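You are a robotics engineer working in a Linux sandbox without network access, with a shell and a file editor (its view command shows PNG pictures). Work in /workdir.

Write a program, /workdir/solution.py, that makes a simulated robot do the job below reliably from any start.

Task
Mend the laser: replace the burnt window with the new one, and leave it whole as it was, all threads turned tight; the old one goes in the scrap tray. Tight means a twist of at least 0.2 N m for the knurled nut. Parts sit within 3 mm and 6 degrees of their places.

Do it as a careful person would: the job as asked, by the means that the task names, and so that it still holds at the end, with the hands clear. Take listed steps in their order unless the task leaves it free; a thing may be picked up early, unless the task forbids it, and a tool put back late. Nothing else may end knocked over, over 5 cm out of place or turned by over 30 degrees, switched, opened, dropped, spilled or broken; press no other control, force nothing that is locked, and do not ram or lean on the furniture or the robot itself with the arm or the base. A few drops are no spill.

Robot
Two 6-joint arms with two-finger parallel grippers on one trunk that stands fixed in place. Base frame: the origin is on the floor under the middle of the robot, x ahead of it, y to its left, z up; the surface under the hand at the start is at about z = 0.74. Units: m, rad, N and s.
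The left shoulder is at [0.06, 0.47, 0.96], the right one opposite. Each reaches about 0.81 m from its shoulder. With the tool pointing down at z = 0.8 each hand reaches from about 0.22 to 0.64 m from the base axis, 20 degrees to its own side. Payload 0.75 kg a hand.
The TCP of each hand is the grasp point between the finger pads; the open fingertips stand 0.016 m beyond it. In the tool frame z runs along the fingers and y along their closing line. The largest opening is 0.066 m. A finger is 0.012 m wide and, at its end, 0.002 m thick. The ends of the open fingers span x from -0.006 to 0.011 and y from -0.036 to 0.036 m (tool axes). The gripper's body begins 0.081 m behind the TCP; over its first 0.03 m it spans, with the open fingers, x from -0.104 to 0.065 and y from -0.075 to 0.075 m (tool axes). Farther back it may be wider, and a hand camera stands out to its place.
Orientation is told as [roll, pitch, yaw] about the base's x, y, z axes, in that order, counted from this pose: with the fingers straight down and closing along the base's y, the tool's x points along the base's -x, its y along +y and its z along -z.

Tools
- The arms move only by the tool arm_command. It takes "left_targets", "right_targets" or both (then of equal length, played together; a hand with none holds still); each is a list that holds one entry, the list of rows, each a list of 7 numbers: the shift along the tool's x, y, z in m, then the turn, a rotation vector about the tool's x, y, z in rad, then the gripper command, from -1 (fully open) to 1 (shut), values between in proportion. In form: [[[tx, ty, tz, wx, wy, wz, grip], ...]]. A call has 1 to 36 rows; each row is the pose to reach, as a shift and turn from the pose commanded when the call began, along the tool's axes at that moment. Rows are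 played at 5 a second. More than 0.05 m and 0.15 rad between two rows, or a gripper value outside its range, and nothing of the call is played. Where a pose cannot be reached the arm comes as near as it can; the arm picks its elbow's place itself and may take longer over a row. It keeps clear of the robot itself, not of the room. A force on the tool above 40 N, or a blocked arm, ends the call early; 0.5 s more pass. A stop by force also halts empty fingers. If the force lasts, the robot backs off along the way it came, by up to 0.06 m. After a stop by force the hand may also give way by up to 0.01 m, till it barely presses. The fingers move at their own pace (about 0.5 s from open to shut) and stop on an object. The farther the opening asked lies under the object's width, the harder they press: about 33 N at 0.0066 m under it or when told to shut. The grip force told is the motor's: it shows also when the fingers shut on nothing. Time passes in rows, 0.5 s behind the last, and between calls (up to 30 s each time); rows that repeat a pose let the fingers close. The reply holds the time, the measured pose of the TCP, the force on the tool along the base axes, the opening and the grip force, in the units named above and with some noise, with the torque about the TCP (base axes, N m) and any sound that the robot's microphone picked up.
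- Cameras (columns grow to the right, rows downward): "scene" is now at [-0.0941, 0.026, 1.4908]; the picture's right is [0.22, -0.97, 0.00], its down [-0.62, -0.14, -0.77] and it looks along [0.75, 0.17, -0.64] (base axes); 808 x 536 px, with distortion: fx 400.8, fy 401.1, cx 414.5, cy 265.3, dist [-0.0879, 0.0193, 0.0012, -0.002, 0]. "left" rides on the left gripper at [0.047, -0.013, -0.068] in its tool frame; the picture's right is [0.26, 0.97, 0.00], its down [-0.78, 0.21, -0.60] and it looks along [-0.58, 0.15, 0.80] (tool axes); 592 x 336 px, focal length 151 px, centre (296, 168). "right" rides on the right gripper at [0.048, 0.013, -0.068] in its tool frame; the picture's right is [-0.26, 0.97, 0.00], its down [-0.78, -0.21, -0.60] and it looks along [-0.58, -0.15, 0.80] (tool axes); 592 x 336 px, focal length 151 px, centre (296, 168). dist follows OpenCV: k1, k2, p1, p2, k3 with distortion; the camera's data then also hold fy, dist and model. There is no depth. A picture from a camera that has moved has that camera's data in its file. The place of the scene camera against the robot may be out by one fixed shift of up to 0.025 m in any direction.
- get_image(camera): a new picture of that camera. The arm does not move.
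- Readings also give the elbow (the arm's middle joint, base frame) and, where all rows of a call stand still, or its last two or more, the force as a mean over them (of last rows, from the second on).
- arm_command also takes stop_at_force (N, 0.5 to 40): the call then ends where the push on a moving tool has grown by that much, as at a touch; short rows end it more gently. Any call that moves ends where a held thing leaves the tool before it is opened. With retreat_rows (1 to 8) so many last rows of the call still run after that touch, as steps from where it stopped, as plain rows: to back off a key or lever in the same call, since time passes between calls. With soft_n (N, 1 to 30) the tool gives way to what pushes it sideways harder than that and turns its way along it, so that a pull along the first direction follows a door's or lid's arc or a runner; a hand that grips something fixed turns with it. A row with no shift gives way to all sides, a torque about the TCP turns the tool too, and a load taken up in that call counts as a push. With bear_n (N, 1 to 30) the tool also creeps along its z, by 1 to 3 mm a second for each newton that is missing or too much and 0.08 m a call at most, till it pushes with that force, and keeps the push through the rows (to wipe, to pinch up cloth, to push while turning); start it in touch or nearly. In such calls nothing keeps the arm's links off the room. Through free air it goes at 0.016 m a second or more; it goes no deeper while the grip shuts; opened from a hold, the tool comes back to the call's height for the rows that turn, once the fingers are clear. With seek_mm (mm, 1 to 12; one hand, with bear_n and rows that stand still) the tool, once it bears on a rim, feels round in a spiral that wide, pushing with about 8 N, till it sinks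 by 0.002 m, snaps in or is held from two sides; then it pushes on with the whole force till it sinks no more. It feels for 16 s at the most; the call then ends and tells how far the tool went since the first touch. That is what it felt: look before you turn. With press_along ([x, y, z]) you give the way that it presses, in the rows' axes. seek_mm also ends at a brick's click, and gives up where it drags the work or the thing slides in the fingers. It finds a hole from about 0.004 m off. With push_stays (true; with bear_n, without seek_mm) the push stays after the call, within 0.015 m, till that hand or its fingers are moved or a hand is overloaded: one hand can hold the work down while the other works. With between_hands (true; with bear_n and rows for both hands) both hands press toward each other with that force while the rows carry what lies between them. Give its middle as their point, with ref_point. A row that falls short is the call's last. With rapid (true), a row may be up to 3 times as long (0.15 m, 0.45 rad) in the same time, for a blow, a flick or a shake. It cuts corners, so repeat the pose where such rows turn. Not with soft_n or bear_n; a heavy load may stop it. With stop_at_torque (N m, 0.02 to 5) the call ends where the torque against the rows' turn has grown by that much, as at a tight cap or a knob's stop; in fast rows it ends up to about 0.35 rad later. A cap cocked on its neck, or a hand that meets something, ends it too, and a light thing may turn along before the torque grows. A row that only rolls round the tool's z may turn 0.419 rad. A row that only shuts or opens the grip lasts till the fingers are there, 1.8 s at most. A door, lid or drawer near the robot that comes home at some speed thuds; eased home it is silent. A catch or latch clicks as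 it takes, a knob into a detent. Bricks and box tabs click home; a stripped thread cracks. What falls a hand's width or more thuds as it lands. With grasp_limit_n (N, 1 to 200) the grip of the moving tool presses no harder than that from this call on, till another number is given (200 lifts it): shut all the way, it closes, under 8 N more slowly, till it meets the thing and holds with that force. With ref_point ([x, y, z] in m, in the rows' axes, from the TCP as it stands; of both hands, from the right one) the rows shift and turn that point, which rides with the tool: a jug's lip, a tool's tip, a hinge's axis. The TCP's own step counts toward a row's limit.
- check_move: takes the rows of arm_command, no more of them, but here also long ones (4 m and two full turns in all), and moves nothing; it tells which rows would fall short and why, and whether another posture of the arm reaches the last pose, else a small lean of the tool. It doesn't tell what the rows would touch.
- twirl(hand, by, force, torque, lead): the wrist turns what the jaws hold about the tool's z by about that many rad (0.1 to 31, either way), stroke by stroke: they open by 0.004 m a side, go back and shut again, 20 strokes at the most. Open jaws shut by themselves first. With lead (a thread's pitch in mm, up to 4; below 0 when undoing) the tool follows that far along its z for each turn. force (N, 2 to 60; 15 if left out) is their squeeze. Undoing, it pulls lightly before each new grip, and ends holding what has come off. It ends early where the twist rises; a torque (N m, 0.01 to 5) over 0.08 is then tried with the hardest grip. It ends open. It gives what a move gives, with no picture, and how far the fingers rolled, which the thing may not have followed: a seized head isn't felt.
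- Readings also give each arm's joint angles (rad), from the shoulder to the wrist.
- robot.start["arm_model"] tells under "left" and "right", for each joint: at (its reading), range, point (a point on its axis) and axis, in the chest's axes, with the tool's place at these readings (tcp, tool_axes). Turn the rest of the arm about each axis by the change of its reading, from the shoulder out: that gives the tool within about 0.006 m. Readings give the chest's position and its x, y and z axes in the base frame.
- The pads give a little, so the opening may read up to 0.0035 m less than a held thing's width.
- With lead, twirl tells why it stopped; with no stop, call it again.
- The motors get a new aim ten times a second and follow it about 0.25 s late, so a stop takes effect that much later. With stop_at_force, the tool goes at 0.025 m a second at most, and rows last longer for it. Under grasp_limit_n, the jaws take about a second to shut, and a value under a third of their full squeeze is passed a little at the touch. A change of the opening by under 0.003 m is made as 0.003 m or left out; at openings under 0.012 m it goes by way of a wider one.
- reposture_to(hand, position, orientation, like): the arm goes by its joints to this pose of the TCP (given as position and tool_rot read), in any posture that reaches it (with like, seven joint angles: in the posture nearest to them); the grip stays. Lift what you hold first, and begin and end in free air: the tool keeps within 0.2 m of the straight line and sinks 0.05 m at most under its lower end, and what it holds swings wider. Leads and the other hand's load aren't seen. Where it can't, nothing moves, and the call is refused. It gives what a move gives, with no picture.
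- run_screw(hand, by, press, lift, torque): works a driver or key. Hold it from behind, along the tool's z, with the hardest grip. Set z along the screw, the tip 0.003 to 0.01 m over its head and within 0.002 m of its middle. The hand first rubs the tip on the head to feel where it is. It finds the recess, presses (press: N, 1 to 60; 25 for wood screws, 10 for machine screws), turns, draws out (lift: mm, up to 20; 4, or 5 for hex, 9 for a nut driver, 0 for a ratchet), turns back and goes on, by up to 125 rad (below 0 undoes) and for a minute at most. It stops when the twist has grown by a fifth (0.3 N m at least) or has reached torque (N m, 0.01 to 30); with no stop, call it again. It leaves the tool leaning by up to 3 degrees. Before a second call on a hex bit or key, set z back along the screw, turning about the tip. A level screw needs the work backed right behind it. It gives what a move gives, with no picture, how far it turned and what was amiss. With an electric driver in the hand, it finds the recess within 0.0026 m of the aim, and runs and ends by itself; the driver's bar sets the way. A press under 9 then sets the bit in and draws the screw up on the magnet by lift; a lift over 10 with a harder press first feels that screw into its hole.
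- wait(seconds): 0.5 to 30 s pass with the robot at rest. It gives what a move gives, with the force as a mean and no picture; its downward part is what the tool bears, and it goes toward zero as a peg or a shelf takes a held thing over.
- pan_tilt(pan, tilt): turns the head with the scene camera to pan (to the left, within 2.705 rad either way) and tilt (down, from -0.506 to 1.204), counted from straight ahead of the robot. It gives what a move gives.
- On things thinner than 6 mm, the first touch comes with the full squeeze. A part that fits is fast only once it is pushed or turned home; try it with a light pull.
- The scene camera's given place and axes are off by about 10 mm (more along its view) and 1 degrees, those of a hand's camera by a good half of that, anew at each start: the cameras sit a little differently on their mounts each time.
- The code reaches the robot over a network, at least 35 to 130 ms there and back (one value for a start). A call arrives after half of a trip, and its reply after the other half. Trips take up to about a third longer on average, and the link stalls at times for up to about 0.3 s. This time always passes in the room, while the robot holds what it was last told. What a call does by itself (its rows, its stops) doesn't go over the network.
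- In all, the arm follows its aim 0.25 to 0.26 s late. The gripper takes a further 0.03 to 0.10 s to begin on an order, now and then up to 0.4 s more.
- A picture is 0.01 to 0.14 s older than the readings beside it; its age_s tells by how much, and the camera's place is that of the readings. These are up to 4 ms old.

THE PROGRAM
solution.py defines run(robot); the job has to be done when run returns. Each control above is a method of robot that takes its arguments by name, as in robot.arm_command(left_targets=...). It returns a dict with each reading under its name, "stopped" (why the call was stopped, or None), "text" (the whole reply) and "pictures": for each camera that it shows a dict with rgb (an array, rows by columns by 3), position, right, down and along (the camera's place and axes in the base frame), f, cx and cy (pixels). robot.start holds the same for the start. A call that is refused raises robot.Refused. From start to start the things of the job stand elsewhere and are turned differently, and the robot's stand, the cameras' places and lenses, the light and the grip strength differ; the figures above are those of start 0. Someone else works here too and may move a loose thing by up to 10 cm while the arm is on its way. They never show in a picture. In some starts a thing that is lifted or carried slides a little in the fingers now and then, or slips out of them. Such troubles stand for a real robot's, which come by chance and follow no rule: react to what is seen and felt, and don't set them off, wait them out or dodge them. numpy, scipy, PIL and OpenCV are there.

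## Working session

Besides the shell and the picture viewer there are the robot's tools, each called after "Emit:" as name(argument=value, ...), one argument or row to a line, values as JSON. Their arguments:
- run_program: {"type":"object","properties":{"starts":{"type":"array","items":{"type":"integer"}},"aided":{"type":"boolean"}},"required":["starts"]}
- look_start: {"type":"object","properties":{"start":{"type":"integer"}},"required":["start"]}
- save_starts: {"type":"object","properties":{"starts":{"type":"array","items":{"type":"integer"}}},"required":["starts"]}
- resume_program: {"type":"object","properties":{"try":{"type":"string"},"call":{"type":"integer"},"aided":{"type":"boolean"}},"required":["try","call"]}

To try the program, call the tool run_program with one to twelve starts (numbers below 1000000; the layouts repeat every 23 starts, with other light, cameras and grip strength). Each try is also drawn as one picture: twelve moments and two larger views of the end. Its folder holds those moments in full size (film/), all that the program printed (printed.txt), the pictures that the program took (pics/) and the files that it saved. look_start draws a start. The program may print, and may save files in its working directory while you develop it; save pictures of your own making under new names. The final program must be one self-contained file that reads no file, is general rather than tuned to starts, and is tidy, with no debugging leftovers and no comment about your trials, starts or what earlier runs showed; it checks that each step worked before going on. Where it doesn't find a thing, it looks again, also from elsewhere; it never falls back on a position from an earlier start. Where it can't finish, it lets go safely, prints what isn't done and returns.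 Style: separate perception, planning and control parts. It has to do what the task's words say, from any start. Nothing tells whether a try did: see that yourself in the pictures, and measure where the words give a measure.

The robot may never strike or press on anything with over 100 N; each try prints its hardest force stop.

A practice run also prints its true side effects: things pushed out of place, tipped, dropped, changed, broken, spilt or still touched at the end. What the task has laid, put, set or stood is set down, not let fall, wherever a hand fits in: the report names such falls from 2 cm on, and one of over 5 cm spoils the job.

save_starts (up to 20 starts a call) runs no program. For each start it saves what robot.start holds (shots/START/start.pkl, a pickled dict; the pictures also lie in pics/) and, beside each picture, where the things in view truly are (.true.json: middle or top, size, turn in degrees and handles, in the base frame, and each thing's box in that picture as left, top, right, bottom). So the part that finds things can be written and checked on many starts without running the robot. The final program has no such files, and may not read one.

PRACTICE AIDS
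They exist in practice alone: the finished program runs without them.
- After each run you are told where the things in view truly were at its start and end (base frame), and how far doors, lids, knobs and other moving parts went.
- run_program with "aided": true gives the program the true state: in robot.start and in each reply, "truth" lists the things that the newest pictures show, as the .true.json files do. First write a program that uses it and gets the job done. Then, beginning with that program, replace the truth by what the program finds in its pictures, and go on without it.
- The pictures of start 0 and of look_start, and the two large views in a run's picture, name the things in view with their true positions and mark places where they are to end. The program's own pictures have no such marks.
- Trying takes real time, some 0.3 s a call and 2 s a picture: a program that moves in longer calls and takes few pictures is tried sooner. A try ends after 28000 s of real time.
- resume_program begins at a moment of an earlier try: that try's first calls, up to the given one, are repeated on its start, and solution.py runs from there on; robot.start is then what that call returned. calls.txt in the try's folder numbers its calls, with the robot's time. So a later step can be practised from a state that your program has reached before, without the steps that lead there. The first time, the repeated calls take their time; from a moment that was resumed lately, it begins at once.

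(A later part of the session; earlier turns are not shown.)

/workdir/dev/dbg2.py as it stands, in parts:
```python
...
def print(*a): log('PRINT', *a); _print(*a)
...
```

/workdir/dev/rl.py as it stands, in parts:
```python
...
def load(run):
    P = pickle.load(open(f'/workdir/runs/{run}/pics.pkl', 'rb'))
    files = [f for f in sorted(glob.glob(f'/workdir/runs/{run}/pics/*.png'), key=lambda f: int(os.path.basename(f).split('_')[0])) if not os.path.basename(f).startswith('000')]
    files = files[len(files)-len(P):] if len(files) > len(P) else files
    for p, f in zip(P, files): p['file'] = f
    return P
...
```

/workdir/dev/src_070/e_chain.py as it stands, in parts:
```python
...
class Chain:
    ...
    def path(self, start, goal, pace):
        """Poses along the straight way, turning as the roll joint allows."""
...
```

```bash
cd /workdir; ls runs/070_start466 runs/070_start466/pics | head -20; ls runs/070_start466/pics | wc -l; sed -n 1,5p runs/070_start466/calls.txt | cut -c1-300; awk '{print}' runs/070_start466/calls.txt | sed -n 610,720p | cut -c1-200
```

```text
runs/070_start466:
calls.txt
film
film.png
pics
printed.txt
solution.py

runs/070_start466/pics:
000_left.json
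000_left.png
000_right.json
000_right.png
000_scene.json
000_scene.png
013_scene.json
013_scene.png
018_right.json
018_right.png
024_right.json
328
1 0.8 s reposture_to
2 4.5 s arm_command
3 5.3 s reposture_to
4 8.0 s arm_command
5 10.1 s arm_command
610 1115.7 s get_image
611 1118.9 s arm_command
612 1119.1 s get_image
613 1122.7 s arm_command
614 1123.5 s arm_command
615 1124.4 s arm_command
616 1125.3 s arm_command
617 1126.2 s arm_command
618 1127.0 s arm_command
619 1128.3 s arm_command
620 1131.2 s arm_command
621 1131.4 s get_image
622 1131.6 s get_image
623 1134.3 s arm_command
624 1137.8 s arm_command
625 1143.6 s arm_command
626 1145.3 s arm_command
627 1146.3 s arm_command
628 1148.8 s arm_command
629 1148.9 s get_image
630 1151.8 s arm_command
631 1152.6 s arm_command
632 1153.6 s arm_command
633 1154.4 s arm_command
634 1155.4 s arm_command
635 1155.5 s get_image
636 1157.7 s arm_command
637 1158.8 s arm_command
638 1159.0 s get_image
639 1160.0 s arm_command
640 1162.3 s arm_command
641 1164.3 s arm_command
642 1164.5 s get_image
643 1167.3 s arm_command
644 1168.1 s arm_command
645 1169.0 s arm_command
646 1171.2 s arm_command
647 1172.9 s arm_command
648 1173.0 s get_image
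649 1175.3 s arm_command
650 1176.1 s arm_command
651 1177.0 s arm_command
652 1178.0 s arm_command
653 1178.8 s arm_command
654 1181.1 s arm_command
655 1182.9 s arm_command
656 1184.4 s arm_command
657 1184.5 s get_image
658 1187.6 s arm_command
659 1188.5 s arm_command
660 1190.8 s arm_command
661 1192.5 s arm_command
662 1192.6 s get_image
663 1195.5 s arm_command
664 1196.6 s arm_command
665 1197.5 s arm_command
666 1198.5 s arm_command
667 1199.3 s arm_command
668 1200.2 s arm_command
669 1202.4 s arm_command
670 1204.3 s arm_command
671 1205.7 s arm_command
672 1205.9 s get_image
673 1208.8 s arm_command
674 1209.8 s arm_command
675 1212.0 s arm_command
676 1213.7 s arm_command
677 1213.8 s get_image
678 1216.1 s arm_command
679 1217.8 s arm_command
680 1218.6 s arm_command
681 1219.5 s arm_command
682 1220.3 s arm_command
683 1221.2 s arm_command
684 1222.0 s arm_command
685 1222.9 s arm_command
686 1225.2 s arm_command
687 1226.9 s arm_command
688 1228.3 s arm_command
689 1228.5 s get_image
690 1231.6 s arm_command
691 1232.7 s arm_command
692 1233.6 s arm_command
693 1234.4 s arm_command
694 1235.3 s arm_command
695 1236.1 s arm_command
696 1237.0 s arm_command
697 1237.8 s arm_command
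698 1240.1 s arm_command
699 1241.8 s arm_command
700 1242.6 s arm_command
701 1242.7 s get_image
702 1245.2 s arm_command
703 1246.7 s arm_command
704 1247.5 s arm_command
705 1248.4 s arm_command
706 1249.2 s arm_command
707 1250.2 s arm_command
708 1252.4 s arm_command
709 1254.3 s arm_command
710 1254.4 s get_image
711 1257.3 s arm_command
712 1257.4 s get_image
713 1259.9 s arm_command
714 1261.8 s arm_command
715 1261.9 s get_image
716 1264.9 s arm_command
717 1265.0 s get_image
718 1266.3 s arm_command
719 1266.4 s get_image
720 1268.6 s arm_command
```

```bash
cd /workdir; cat dev/src/f_arm.py; cat dev/rl.py
```

```text
# ======================================================================
# Control: one arm
# ======================================================================

# How fast each joint's lead is learnt: in free air, on the studs, against a stop.
FREE = np.array([0.5, 0.7, 0.35, 0.4, 0.35, 0.4])
GUIDED = np.array([0.0, 0.7, 0.3, 0.0, 0.0, 0.0])
BLOCKED = np.zeros(6)


def grip_for(opening):
    return float(np.clip(1 - 2 * opening / FULL_OPENING, -1, 1))


class Arm:
    """Moves a hand to true poses in spite of soft, sticking joints.

    The motors' readings differ from the real pose by twist and offset, which
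    sightings keep up to date. A joint is ordered past its aim by the sag it has
    shown and, when it has to move, by its play as well. The shoulder can only
    move in jumps, so it stays put while the other joints do the fine work.
    """

    STAY, EASY_ELBOW = 0.011, 1.15
    SAG_PER_KG = np.array([0, -0.03, -0.015, 0, 0, 0])
    PLAY = np.array([0.0015, 0.022, 0.003, 0.003, 0.003, 0.006])
    SMALLEST = np.array([0.0006, 0.003, 0.002, 0.002, 0.002, 0.003])

    def __init__(self, robot, side):
        self.robot, self.side, self.chain = robot, side, Chain(robot.start, side)
        self.twist, self.offset = np.eye(3), np.zeros(3)
        self.grip, self.mass = -1.0, 0.0
        self.sag, self.play = np.array([0, -0.022, 0, 0, 0, 0]), self.PLAY.copy()
        self._note(robot.start)
        self.order, self.aim = self.angles, self.angles

    def _note(self, reply):
        def value(name):
            return np.array(reply[f"{self.side}_{name}"], float)
        self.reading = pose(value("position"), Rotation.from_euler("xyz", value("tool_rot")).as_matrix() @ TOOL_DOWN)
        self.angles = self.chain.solve(self.reading, value("joint angles")[Chain.JOINTS])
        self.opening, self.force = float(value("width")), value("wrist_force")
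        self.torque = value("wrist_torque")

    def anchor(self):
        """Makes the commanded pose a known one."""
        self._note(self.robot.reposture_to(
            hand=self.side, position=self.reading[:3, 3].tolist(),
            orientation=Rotation.from_matrix(self.reading[:3, :3] @ TOOL_DOWN).as_euler("xyz").tolist(),
            like=np.insert(self.order, 2, 0.0).tolist()))

    # ---- read and real poses

    @property
    def tool(self):
        return self.as_true(self.reading)

    @property
    def aimed(self):
        return self.as_true(self.chain.tool(self.aim)[0])

    @property
    def twisting(self):
        """The clockwise torque that the hand puts on what it holds."""
        return -float(self.torque @ self.reading[:3, 2])

    def as_true(self, T):
        return pose(T[:3, 3] + self.offset, self.twist @ T[:3, :3])

    def as_read(self, T):
        return pose(T[:3, 3] - self.offset, self.twist.T @ T[:3, :3])

    def believe(self, tool):
        """Takes tool as the true pose at the present readings."""
        self.twist = tool[:3, :3] @ self.reading[:3, :3].T
        self.offset = tool[:3, 3] - self.reading[:3, 3]

    def reaches(self, T, **limits):
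        return self.chain.reaches(self.as_read(T), **limits)

    # ---- joint orders

    def _play(self, orders, grips, **options):
        """Sends joint orders as rows of allowed length; tells whether all were played."""
        rows, last = [], self.order
        for order, grip in zip(orders, grips):
            order = np.clip(order, self.chain.range[:, 0] + 0.005, self.chain.range[:, 1] - 0.005)
            shift, spin = gap(self.chain.tool(last)[0], self.chain.tool(order)[0])
            only_roll = not (order - last)[:ROLL].any()
            count = 1 + int(max(np.linalg.norm(shift) / 0.045, np.linalg.norm(spin) / (0.41 if only_roll else 0.145),
                                abs(order - last)[SHOULDER] / 0.07, abs(order - last)[ELBOW] / 0.1))
            rows += [(last + (order - last) * (i + 1) / count, grip) for i in range(count)]
            last = order
        while rows:
            count = next((i for i, row in enumerate(rows[:36]) if i and abs(row[0] - self.order).sum() > 4.5), 36)
            batch, rows = rows[:count], rows[count:]
            back = inverse(self.chain.tool(self.order)[0])
            steps = [(back @ self.chain.tool(order)[0], grip) for order, grip in batch]
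            targets = [[float(v) for v in (*T[:3, 3], *turn_of(T[:3, :3]), grip)] for T, grip in steps]
            reply = self.robot.arm_command(**{f"{self.side}_targets": [targets]}, **options)
            self._note(reply)
            self.order, self.grip = batch[-1]
            if reply["stopped"] or "out of reach" in reply["text"]:
                self.order = self.aim = self.angles
                if "left the tool" in (reply["stopped"] or ""):
                    raise Slipped("it slipped out of the fingers")
                if "stop_at_torque" not in options or "torque" not in (reply["stopped"] or ""):
                    raise Blocked(f"the {self.side} arm did not get through")
                return False
        return True

    def _follow(self, poses, learn, stay):
        aims = [self.aim]
        for T in poses:
            aims.append(self.chain.solve(self.chain.within_reach(T), aims[-1]))
        aims, before = np.array(aims[1:]), self.angles
        sinking = aims[:, SHOULDER] - before[SHOULDER]
        if sinking.max() < stay and -sinking.min() < (0.06 if self._strained() else stay):
            aims = np.array([self.chain.with_shoulder(aim, before[SHOULDER]) for aim in aims])
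        orders, reached, ways = [], before, np.zeros(6)
        for aim in aims:
            moves = abs(aim - reached) > self.SMALLEST
            ways, reached = np.where(moves, np.sign(aim - reached), ways), np.where(moves, aim, reached)
            orders.append(aim + self.sag + ways * self.play)
        slack = (orders[0] - aims[0] + before - self.order)[SHOULDER]
        if abs(slack) > 0.015:
            orders.insert(0, self.order + slack * np.eye(6)[SHOULDER])
        if ways[SHOULDER]:
            orders += [orders[-1], orders[-1], orders[-1] - ways * self.play * np.eye(6)[SHOULDER]]
        self._play(orders, [self.grip] * len(orders))
        self.aim = aims[-1]
        trail = learn * np.clip(self.aim - self.angles, -0.02, 0.02)
        trail[SHOULDER] *= abs(ways[SHOULDER])
        self.sag = np.clip(self.sag + trail * (1 - 0.25 * abs(ways)), -0.08, 0.05)
        self.play = np.clip(self.play + 0.25 * trail * ways, 0.7 * self.PLAY, 1.4 * self.PLAY)

    def _strained(self):
        """Whether the load is too far out for the shoulder to raise it."""
        return self.mass > 0.35 and self.chain.radius(self.reading) > 0.57

    def _draw_in(self, goal):
        """Shortens a long reach by one joint at a time.

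        If the shoulder rises while the nearly straight elbow bends, their
        friction reads as a force that stops the arm. A heavy load is first swung
        inward by the wrist, unless it is only to go a short way.
        """
        aim = self.chain.solve(self.chain.within_reach(goal), self.aim)
        bend = min(aim[ELBOW], self.EASY_ELBOW) - self.aim[ELBOW]
        rise = self.angles[SHOULDER] - aim[SHOULDER]
        if self._strained():
            if rise < 0.06 or apart(self.reading, goal) < 0.025:
                return
            self._follow(self.chain.tuck(self.chain.tool(self.aim)[0], 0.5), BLOCKED, 0.06)
        count = 1 + int(bend / 0.2)
        for part in [bend / count] * count if bend > 0.05 and rise > 2 * self.STAY else ():
            spare = min(0.15 * part, max(self.aim[ELBOW] - 0.45, 0))
            self._follow(self.chain.arc(self.aim, -0.52 * part, -spare), FREE, 0)
            self._follow(self.chain.arc(self.aim, 0, part + spare), BLOCKED, 3 * self.STAY)

    # ---- moves

    def glide(self, goal, pace=0.03, learn=FREE, stay=STAY):
        """Goes straight to a true pose; the shoulder stays if it would turn by less than stay."""
        if learn is FREE:
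            self._draw_in(self.as_read(goal))
        start = self.chain.tool(self.aim)[0]
        self._follow(self.chain.path(start, self.as_read(goal), pace), learn, stay)

    def settle(self, goal, near=1.0 * MM, height=1.5 * MM, level=1.4 * DEG, rounds=8):
        """Repeats the aim until the readings show the hand there."""
        goal = self.as_true(self.chain.within_reach(self.as_read(goal)))
        for left in range(rounds, -1, -1):
            shift, spin = gap(self.tool, goal)
            if np.linalg.norm(shift[:2]) < near and abs(shift[2]) < height and np.linalg.norm(spin) < level:
                return True
            if left:
                self.glide(goal, pace=0.01)
        return False

    def bear(self, mass):
        """Allows for a load of that mass from now on."""
        self.sag = self.sag + (mass - self.mass) * self.SAG_PER_KG
        self.mass = mass

    def open_to(self, opening):
        """Moves the fingers. A stop by force halts them and eases the arm, so they get a second order."""
        try:
            self._play([self.order] * 2, [grip_for(opening)] * 2)
        except Blocked:
            self._play([self.order] * 2, [grip_for(opening)] * 2)

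    def spin(self, by, step=0.4, **options):
        """Rolls the hand about its own axis, clockwise as seen from behind."""
        count = int(abs(by) / step) + 1
        change = -self.chain.sign * by * np.eye(6)[ROLL]
        self.aim = self.aim + change
        orders = [self.order + change * (i + 1) / count for i in range(count)]
        return self._play(orders, [self.grip] * len(orders), **options)


"""offline replay helpers: exec with the current model"""
import glob, pickle, zlib, base64, json, os
from PIL import Image, ImageDraw
src = ''.join(open(f).read() for f in sorted(glob.glob('/workdir/dev/src/*.py')))
exec(src)
np.set_printoptions(precision=2, suppress=True, linewidth=200)
def load(run):
    P = pickle.load(open(f'/workdir/runs/{run}/pics.pkl', 'rb'))
    files = [f for f in sorted(glob.glob(f'/workdir/runs/{run}/pics/*.png'), key=lambda f: int(os.path.basename(f).split('_')[0])) if not os.path.basename(f).startswith('000')]
    files = files[len(files)-len(P):] if len(files) > len(P) else files
    for p, f in zip(P, files): p['file'] = f
    return P
def pic(p):
    return dict(p['pic'], rgb=np.array(Image.open(p['file']).convert('RGB')))
def state(run, n):
    fs = sorted(glob.glob(f'/workdir/runs/{run}/state*.py'), key=lambda f: int(f.split('_')[-1][:-3]))
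    f = [f for f in fs if int(f.split('_')[-1][:-3]) >= n] or fs[-1:]
    d = {}; exec(open(f[0]).read(), d)
    return pickle.loads(zlib.decompress(base64.b64decode(d['STATE'])))
def reading(p):
    s = p['cam']
    return pose(p['read'][s+'_position'], Rotation.from_euler('xyz', p['read'][s+'_tool_rot']).as_matrix() @ TOOL_DOWN)
def draw(view, things, out=None, crop=None, scale=4, more=()):
    im = Image.fromarray(view.rgb); im = im.resize((im.width*scale, im.height*scale), Image.BICUBIC); d = ImageDraw.Draw(im)
    for th, col in [(things, (0, 255, 0))] + [(m, (255, 0, 0)) for m in more]:
        for x, y in (view.project(view.marks(th)[0]) + 0.5) * scale: d.ellipse((x-1, y-1, x+1, y+1), fill=col)
    if crop == 'auto':
        at = view.project(view.marks(things)[0]); c = (at.min(0)+at.max(0))/2; h = max((at.max(0)-at.min(0)).max()/2+12, 40)
        crop = (*(c-h), *(c+h)); im = im.crop([int(v*scale) for v in crop]).resize((400, 400), Image.BICUBIC)
    elif crop: im = im.crop([v*scale for v in crop])
    if out: im.save(out)
    return im
def sheet(ims, out, cols=4):
    w = max(i.width for i in ims); h = max(i.height for i in ims)
    W = Image.new('RGB', (w*cols, h*((len(ims)+cols-1)//cols)))
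    for k, i in enumerate(ims): W.paste(i, (w*(k % cols), h*(k//cols)))
    W.save(out)
def unraw(things):
    out = []
    for sh, T in things:
        if isinstance(sh, str): sh = getattr(globals()[sh], 'shape', globals()[sh])
        else:
            hs = []
            for c, pl in sh:
                h = Hull.__new__(Hull); h.corners, h.planes = c, pl; hs.append(h)
            sh = hs
        out.append((sh, T))
    return out
def fits(run):
    P = {p['n']: p for p in load(run)}
    F = pickle.load(open(f'/workdir/runs/{run}/fits.pkl', 'rb'))
    for f in F: f['p'] = P[max(n for n in P if n <= f['n'])]; f['name'] = f['things'][0][0]
    return F
def fview(f): return View(pic(f['p']), f['camera'], unraw(f['screens']))
def fthings(f, motion=None): return [(s, (f['motion'] if motion is None else motion) @ T) for s, T in unraw(f['things'])]
def refit(f): return Fit(fview(f), unraw(f['things']), f['pivot'], f['doubt'], f['tries'])
def show(fs, out='/tmp/a.png', cols=4):
    ims = []
    for f in fs:
        im = draw(fview(f), fthings(f), crop='auto'); ImageDraw.Draw(im).text((3, 3), f"{f['n']} {f['name']} {f['score']:.2f}", fill=(255, 255, 0)); ims.append(im)
    sheet(ims, out, cols)
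```

```bash
cd /workdir; python3 - <<'E'
import glob,os,json
from PIL import Image, ImageDraw
fs=sorted(glob.glob('runs/070_start466/pics/*_left.png'),key=lambda f:int(os.path.basename(f).split('_')[0]))
ns=[int(os.path.basename(f).split('_')[0]) for f in fs]
print([n for n in ns if n>520])
sel=[f for f,n in zip(fs,ns) if 625<=n<=716]
print(len(sel), json.load(open(sel[0][:-3]+'json')))
ims=[]
for f in sel[:16]:
    im=Image.open(f).convert('RGB').crop((246,100,356,210)).resize((385,385),Image.BICUBIC)
    ImageDraw.Draw(im).text((3,3),os.path.basename(f),fill=(255,255,0)); ims.append(im)
W=Image.new('RGB',(385*4,385*((len(ims)+3)//4)))
for k,i in enumerate(ims): W.paste(i,(385*(k%4),385*(k//4)))
W.save('/tmp/a.png')
E
```

```text
[525, 527, 529, 531, 536, 541, 543, 549, 556, 558, 565, 571, 575, 577, 584, 653, 663, 665, 674, 682, 688, 691, 695, 701, 710, 716, 726, 731, 743, 755, 764, 770, 772, 774, 782, 796, 802, 807, 819, 825, 832, 840, 853, 860, 863, 865, 877, 888, 897, 909, 918, 924, 931, 939, 944, 951, 954, 958, 965, 970, 977, 990, 995, 1001, 1009, 1018, 1023, 1036, 1042, 1045, 1047, 1053, 1061, 1065, 1067, 1076, 1145]
11 {'position': [0.4509, 0.178, 0.9849], 'right': [0.4863, 0.8733, 0.0285], 'down': [0.6947, -0.4061, 0.5937], 'along': [0.53, -0.269, -0.8042], 'f': 150.8, 'cx': 296.0, 'cy': 168.0, 'age_s': 0.029}
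```

View /tmp/a.png

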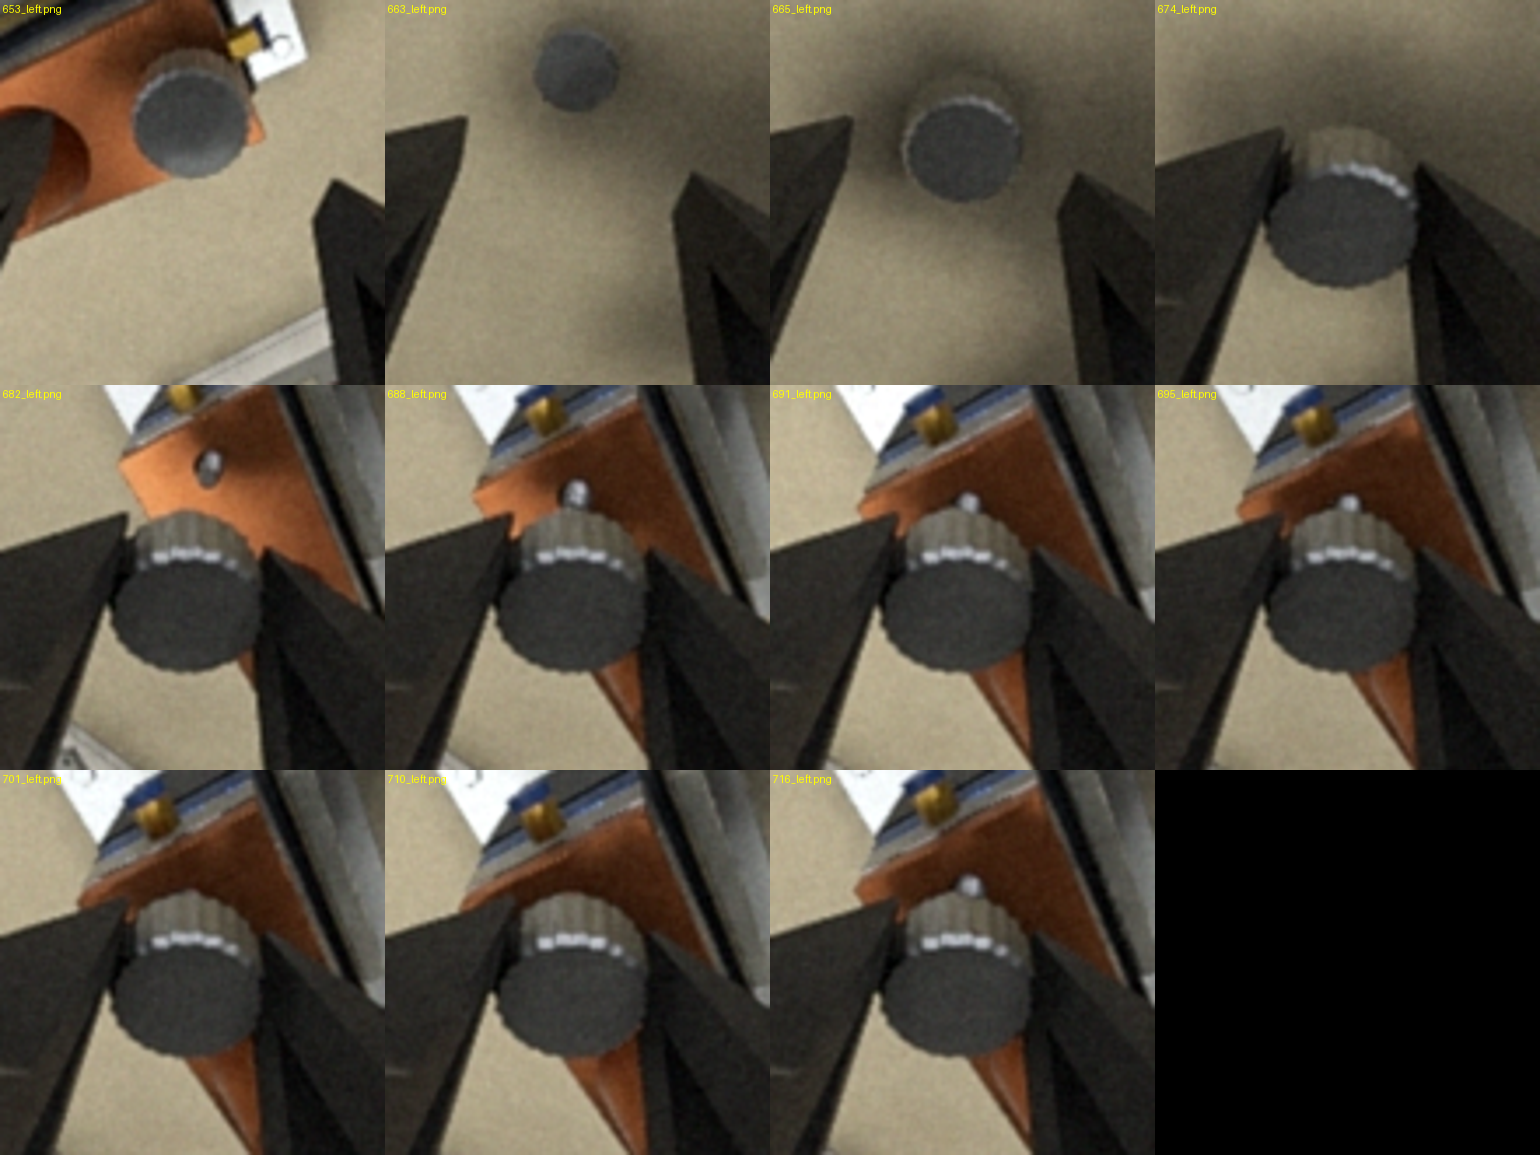

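```bash
cd /workdir; python3 - <<'E'
import glob,os,json
import numpy as np
from PIL import Image, ImageDraw
fs=sorted(glob.glob('runs/070_start466/pics/*_left.png'),key=lambda f:int(os.path.basename(f).split('_')[0]))
ns=[int(os.path.basename(f).split('_')[0]) for f in fs]
for f,n in zip(fs,ns):
    if n>540:
        j=json.load(open(f[:-3]+'json')); print(n, np.round(np.array(j['position'])*1000,1), np.round(j['along'],3))
sel=[f for f,n in zip(fs,ns) if n in (575,577,584,726,731,743,755,764,954,958,965,970,1018,1023,1036,1053,1061,1065,1067,1076)]
ims=[]
for f in sel[:20]:
    im=Image.open(f).convert('RGB').crop((246,90,356,200)).resize((300,300),Image.BICUBIC)
    ImageDraw.Draw(im).text((3,3),os.path.basename(f),fill=(255,255,0)); ims.append(im)
W=Image.new('RGB',(300*5,300*((len(ims)+4)//5)))
for k,i in enumerate(ims): W.paste(i,(300*(k%5),300*(k//5)))
W.save('/tmp/a.png')
E
```

```text
541 [500.8  85.2 951.8] [-0.114  0.394 -0.912]
543 [502.7  84.  945.3] [-0.114  0.393 -0.912]
549 [ 501.8   83.6 1010.6] [-0.124  0.4   -0.908]
556 [310.4  98.1 913.1] [-0.106  0.606 -0.788]
558 [312.   99.4 862.3] [-0.103  0.605 -0.789]
565 [311.1  99.1 851.6] [-0.104  0.609 -0.786]
571 [473.5 111.5 988.3] [ 0.263  0.559 -0.786]
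575 [473.6 111.7 967.3] [ 0.243  0.573 -0.783]
577 [474.4 110.8 963.5] [ 0.253  0.566 -0.785]
584 [473.9 111.1 951.9] [ 0.254  0.567 -0.783]
653 [450.9 178.  984.9] [ 0.53  -0.269 -0.804]
663 [312.1 163.4 917.8] [-0.101  0.61  -0.786]
665 [311.8 163.8 865.1] [-0.105  0.616 -0.781]
674 [307.2 166.  851.3] [-0.106  0.619 -0.778]
682 [459.9  25.5 990.6] [ 0.404  0.462 -0.789]
688 [459.8  23.8 971.3] [ 0.384  0.479 -0.79 ]
691 [461.5  23.4 964.1] [ 0.383  0.476 -0.792]
695 [461.5  23.3 962. ] [ 0.377  0.481 -0.791]
701 [461.4  23.1 959.8] [ 0.372  0.479 -0.795]
710 [461.5  23.4 955.7] [ 0.375  0.478 -0.794]
716 [463.5  25.  960. ] [ 0.378  0.478 -0.793]
726 [460.5  23.4 956.5] [ 0.38   0.479 -0.791]
731 [461.6  22.5 959.7] [ 0.374  0.484 -0.791]
743 [460.9  23.4 956. ] [ 0.378  0.477 -0.793]
755 [460.1  23.4 955.8] [ 0.385  0.476 -0.79 ]
764 [462.6  24.7 960.3] [ 0.38   0.478 -0.791]
770 [458.3  25.5 983.5] [ 0.39   0.468 -0.792]
772 [460.6  24.  971.1] [ 0.388  0.476 -0.789]
774 [460.4  22.9 962.8] [ 0.381  0.475 -0.793]
782 [461.1  23.6 960.5] [ 0.38   0.482 -0.79 ]
796 [461.7  23.3 955.9] [ 0.377  0.48  -0.792]
802 [461.2  24.2 956.4] [ 0.381  0.475 -0.794]
807 [463.6  25.3 960. ] [ 0.375  0.476 -0.795]
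819 [461.3  24.4 956.2] [ 0.381  0.475 -0.794]
825 [461.6  23.6 956. ] [ 0.378  0.48  -0.792]
832 [462.   26.3 959.7] [ 0.374  0.48  -0.793]
840 [461.2  23.7 955.9] [ 0.38   0.478 -0.792]
853 [462.   23.6 956.4] [ 0.374  0.482 -0.792]
860 [459.6  27.2 981.3] [ 0.39   0.467 -0.793]
863 [461.2  25.6 970.8] [ 0.38  0.48 -0.79]
865 [461.6  24.4 966.6] [ 0.384  0.472 -0.794]
877 [462.5  23.5 959.8] [ 0.372  0.485 -0.791]
888 [462.   23.9 956.8] [ 0.375  0.483 -0.792]
897 [462.2  24.5 957.3] [ 0.374  0.48  -0.794]
909 [465.   27.1 960.3] [ 0.377  0.478 -0.793]
918 [461.5  24.6 957.4] [ 0.379  0.476 -0.794]
924 [461.8  24.4 957.5] [ 0.376  0.479 -0.793]
931 [462.5  29.2 961.4] [ 0.376  0.484 -0.79 ]
939 [462.   24.2 957.4] [ 0.374  0.479 -0.794]
944 [462.5  24.2 957.6] [ 0.371  0.482 -0.794]
951 [461.1  27.5 987. ] [ 0.394  0.462 -0.794]
954 [462.2  25.8 973.4] [ 0.382  0.477 -0.792]
958 [461.5  24.5 965.9] [ 0.374  0.485 -0.79 ]
965 [462.2  24.1 957.2] [ 0.376  0.482 -0.792]
970 [463.8  25.7 960.9] [ 0.378  0.478 -0.793]
977 [461.8  24.5 957.1] [ 0.381  0.477 -0.792]
990 [462.9  28.6 961.8] [ 0.376  0.481 -0.792]
995 [462.4  25.3 960.6] [ 0.378  0.478 -0.793]
1001 [462.6  24.6 957.6] [ 0.376  0.481 -0.792]
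1009 [464.2  28.  962.1] [ 0.377  0.48  -0.792]
1018 [462.2  24.6 957.3] [ 0.379  0.48  -0.791]
1023 [465.4  26.3 961.2] [ 0.38   0.478 -0.792]
1036 [308.5  88.1 859.3] [-0.098  0.702 -0.705]
1042 [306.9  84.8 869.4] [-0.105  0.712 -0.694]
1045 [309.   99.2 913.8] [-0.103  0.608 -0.787]
1047 [310.6  98.5 863.5] [-0.108  0.608 -0.786]
1053 [308.  100.  851.4] [-0.105  0.613 -0.783]
1061 [459.6  27.4 991.4] [ 0.401  0.459 -0.793]
1065 [462.   24.5 972.6] [ 0.386  0.472 -0.792]
1067 [462.   24.2 964.1] [ 0.389  0.474 -0.79 ]
1076 [463.   23.  954.2] [ 0.379  0.482 -0.79 ]
1145 [438.2  58.3 962.5] [ 0.634  0.043 -0.772]
```

View /tmp/a.png

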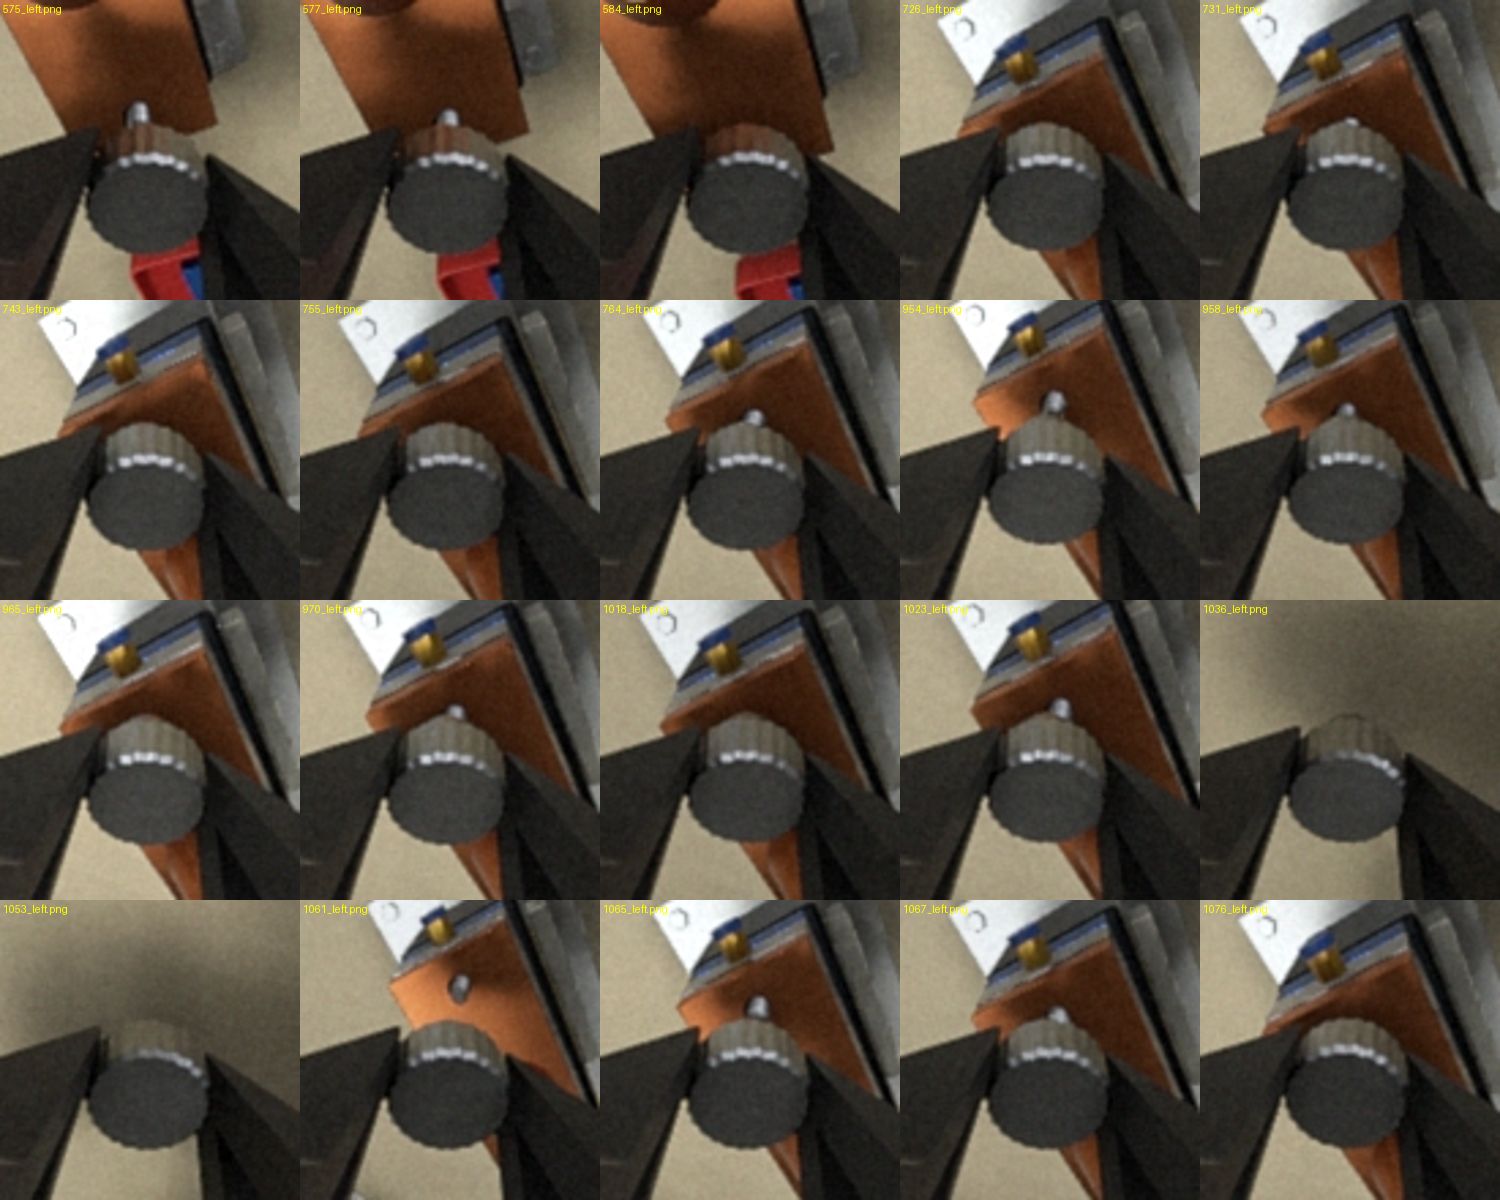

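```bash
cd /workdir; grep -n -E "STUD_TOP|THREAD_START|NUT_PADS" dev/src/b_model.py; sed -n '/^class Eye/,$p' dev/src/d_survey.py dev/src/c_view.py | head -120; cat dev/dbg.py | head -120
```

```text
7:STUD_Y, STUD_TOP = 48 * MM, 126 * MM
8:THREAD_START = 121 * MM
31:        shape += [Cone((0, y), BODY_TOP, STUD_TOP - 1.5 * MM, 3 * MM, counts=(6, 6, 10)),
32:                  Cone((0, y), STUD_TOP - 1.5 * MM, STUD_TOP, 3 * MM, 1.8 * MM, counts=(6, 6, 1))]
40:BODY_BULK = BODY[:3] + [Hull(grid((-4 * MM, 4 * MM), (y - 4 * MM, y + 4 * MM), (BODY_TOP, STUD_TOP)), 0)
class Eye:
    """The camera on a hand. Its fingers tell how it is mounted, the laser where the hand truly is."""

    def __init__(self, robot, arm):
        self.robot, self.arm, self.mount = robot, arm, None

    def _picture(self):
        return self.robot.get_image(camera=self.arm.side)["pictures"][self.arm.side]

    def calibrate(self):
        picture = self._picture()
        view = View(picture, inverse(self.arm.reading) @ camera_pose(picture))
        fit = FingerFit(view, self.arm.opening, [0.006] * 3 + [4 * MM, 4 * MM, 10 * MM])
        if fit.score > 0.75:
            self.mount = inverse(fit.motion) @ view.camera
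        return self.mount is not None

    def view(self):
        tool = self.arm.tool
        return View(self._picture(), tool @ self.mount, [(finger_shape(max(self.arm.opening, 0)), tool), PLATFORM])

    def sight(self, view, things, angle, distance, tries=3, height=None):
        """Corrects the arm's pose by things whose places are known; tells whether they showed."""
        tool = self.arm.tool
        fit = Fit(view, things, pose(tool[:3, 3]), [angle] * 3 + [distance, distance, height or distance], tries)
        if fit.score < 0.55 or fit.count < 15:
            return False
        self.arm.believe(inverse(fit.motion) @ tool)
        view.correct(inverse(fit.motion))
        return True


# ======================================================================
# Perception: fitting shapes to the edges in a picture
# ======================================================================

def camera_pose(picture):
    return pose(picture["position"], nearest_turn(np.array([picture["right"], picture["down"], picture["along"]]).T))


class View:
    """One picture, the pose of its camera and the things known to block its sight."""

    def __init__(self, picture, camera, screens=()):
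        self.rgb = np.asarray(picture["rgb"])
        self.camera, self.screens = camera, list(screens)
        self.focal = np.array([picture["f"], picture.get("fy", picture["f"])], float)
        self.centre = np.array([picture["cx"], picture["cy"]]) - 0.5
        self.warp = np.array(picture.get("dist", np.zeros(5)), float)
        self.size = np.array(self.rgb.shape[1::-1])
        level = max(np.percentile(self.rgb[::4, ::4].mean(axis=2), 80), 30.0)
        light = self.rgb.astype(np.float32) / np.float32(level)
        r, _, b = cv2.split(cv2.GaussianBlur(light, (0, 0), 1.0))
        # Edges are looked for in the three colours and in the hue, which parts steel from shadow.
        hue = 1.5 * (b - r) / (b + r + 0.25)
        self.tone = np.dstack([cv2.GaussianBlur(np.sqrt(0.6 * light + 0.01), (0, 0), 0.6), hue])
        self._ridges = None

    def correct(self, motion):
        """Moves the camera, and the screens that ride with it."""
        self.camera = motion @ self.camera
        self.screens = [(shape, motion @ T) for shape, T in self.screens]

    def pixels(self, points):
        """Where points of the camera frame show."""
        flat = points[..., :2] / np.maximum(points[..., 2:], 1e-4)
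        if self.warp.any():
            k1, k2, p1, p2, k3 = self.warp
            x, y = np.clip(flat[..., 0], -3, 3), np.clip(flat[..., 1], -3, 3)
            r2 = x * x + y * y
            swell = 1 + r2 * (k1 + r2 * (k2 + r2 * k3))
            flat = np.stack([x * swell + 2 * p1 * x * y + p2 * (r2 + 2 * x * x),
                             y * swell + p1 * (r2 + 2 * y * y) + 2 * p2 * x * y], -1)
        return flat * self.focal + self.centre

    def project(self, points):
        return self.pixels(carry(inverse(self.camera), points))

    def normals(self, points, tangents):
        run = self.pixels(points + 1e-5 * tangents) - self.pixels(points)
        run /= np.linalg.norm(run, axis=-1, keepdims=True) + 1e-15
        return np.stack([-run[..., 1], run[..., 0]], -1)

    def shows(self, points, screens=()):
        """Which points are in the picture and behind nothing."""
        local = carry(inverse(self.camera), points)
        at = self.pixels(local)
        clear = (local[:, 2] > 0.01) & (at > 3).all(axis=1) & (at < self.size - 4).all(axis=1)
        clear[clear] = ~hidden(self.screens + list(screens), self.camera[:3, 3], points[clear])
        return clear

    def marks(self, things):
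        """The edge points of (shape, pose) pairs that can be seen, with their tangents."""
        points, tangents = [], []
        for shape, T in things:
            eye = carry(inverse(T), self.camera[:3, 3])
            for edge in (edge for solid in shape for edge in solid.marks(eye)):
                points.append(carry(T, edge[0]))
                tangents.append(edge[1] @ T[:3, :3].T)
        points, tangents = np.vstack(points), np.vstack(tangents)
        clear = self.shows(points, things)
        return points[clear], tangents[clear]

    def edges_across(self, at, normals, reach, rising=False):
        """Offsets and strengths of the edges along each normal; rising keeps dark-to-light ones."""
        steps = np.arange(-reach - 0.5, reach + 0.6, 0.5)
        along = np.c_[-normals[:, 1], normals[:, 0]]
        profile = 0
        for side in (-1, 0, 1):
            line = (at[:, None] + steps[:, None] * normals[:, None] + side * along[:, None]).astype(np.float32)
            profile = profile + cv2.remap(self.tone, line[..., 0], line[..., 1], cv2.INTER_LINEAR,
                                          borderMode=cv2.BORDER_REPLICATE)
        slope = (profile[:, 2:] - profile[:, :-2]) / 3
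        slope = slope[..., :3].mean(axis=2) if rising else np.linalg.norm(slope, axis=2)
        before, peak, after = slope[:, :-2], slope[:, 1:-1], slope[:, 2:]
        found = (peak > before) & (peak >= after) & (peak > 0.015)
        offset = steps[2:-2] + 0.25 * (before - after) / np.minimum(before - 2 * peak + after, -1e-9)
        return np.where(found, offset, 1e3), np.where(found, np.minimum(peak / 0.06, 1), 0)

    def ridges(self):
import pickle, time
np.set_printoptions(precision=1, suppress=True, linewidth=220)
LOGF = open('log.txt', 'w')
def log(*a):
    LOGF.write(' '.join(str(x) for x in a)+'\n'); LOGF.flush()
PICS = []
class Spy:
    def __init__(s, robot):
        s._r = robot; s.start = robot.start; s.Refused = robot.Refused; s.n = 0; s.last = robot.start; s.truth = robot.start.get('truth')
    def __getattr__(s, name):
        f = getattr(s._r, name)
        def call(**k):
            s.n += 1
            try: r = f(**k)
            except Exception as e:
                log(f'#{s.n} {name} REFUSED', e); raise
            if r.get('truth'): s.truth = r['truth']
            if name == 'get_image':
                log(f'#{s.n} image', k['camera'])
                PICS.append(dict(n=s.n, cam=k['camera'], pic={a: b for a, b in r['pictures'][k['camera']].items() if a != 'rgb'}, read={a: b for a, b in s.last.items() if a not in ('pictures', 'text', 'truth')}, truth=r.get('truth')))
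                pickle.dump(PICS, open('pics.pkl', 'wb'))
                return r
            if 'left_position' not in r:
                log(f'#{s.n} {name}', r['text'][:300]); return r
            s.last = r
            side = k.get('hand') or ('right' if 'right_targets' in k else 'left')
            o = {a: b for a, b in k.items() if not a.endswith('targets') and a != 'hand'}
            rows = k.get(side + '_targets')
            mv = '' if not rows else f'{len(rows[0])}r {np.array(rows[0][-1][:3])*1000} g{rows[0][-1][6]:.2f}'
            extra = [l for l in r['text'].split('\n') if l and not l.startswith(('time_s', 'left_', 'right_', 'chest', 'head', 'left joints', 'right joints', 'stopped', 'stops so far'))]
            g = lambda n: np.array(r[f'{side}_{n}'])
            log(f"#{s.n} t{r['time_s']:.0f} {name[:3]} {side[0]} {mv} {o or ''} p{g('position')*1000} r{np.degrees(g('tool_rot'))} F{g('wrist_force')} T{(g('wrist_torque')*100).round()} w{g('width')*1000:.1f} gf{g('gripper_force')}", r['stopped'] or '', extra or '')
            return r
        return call
```

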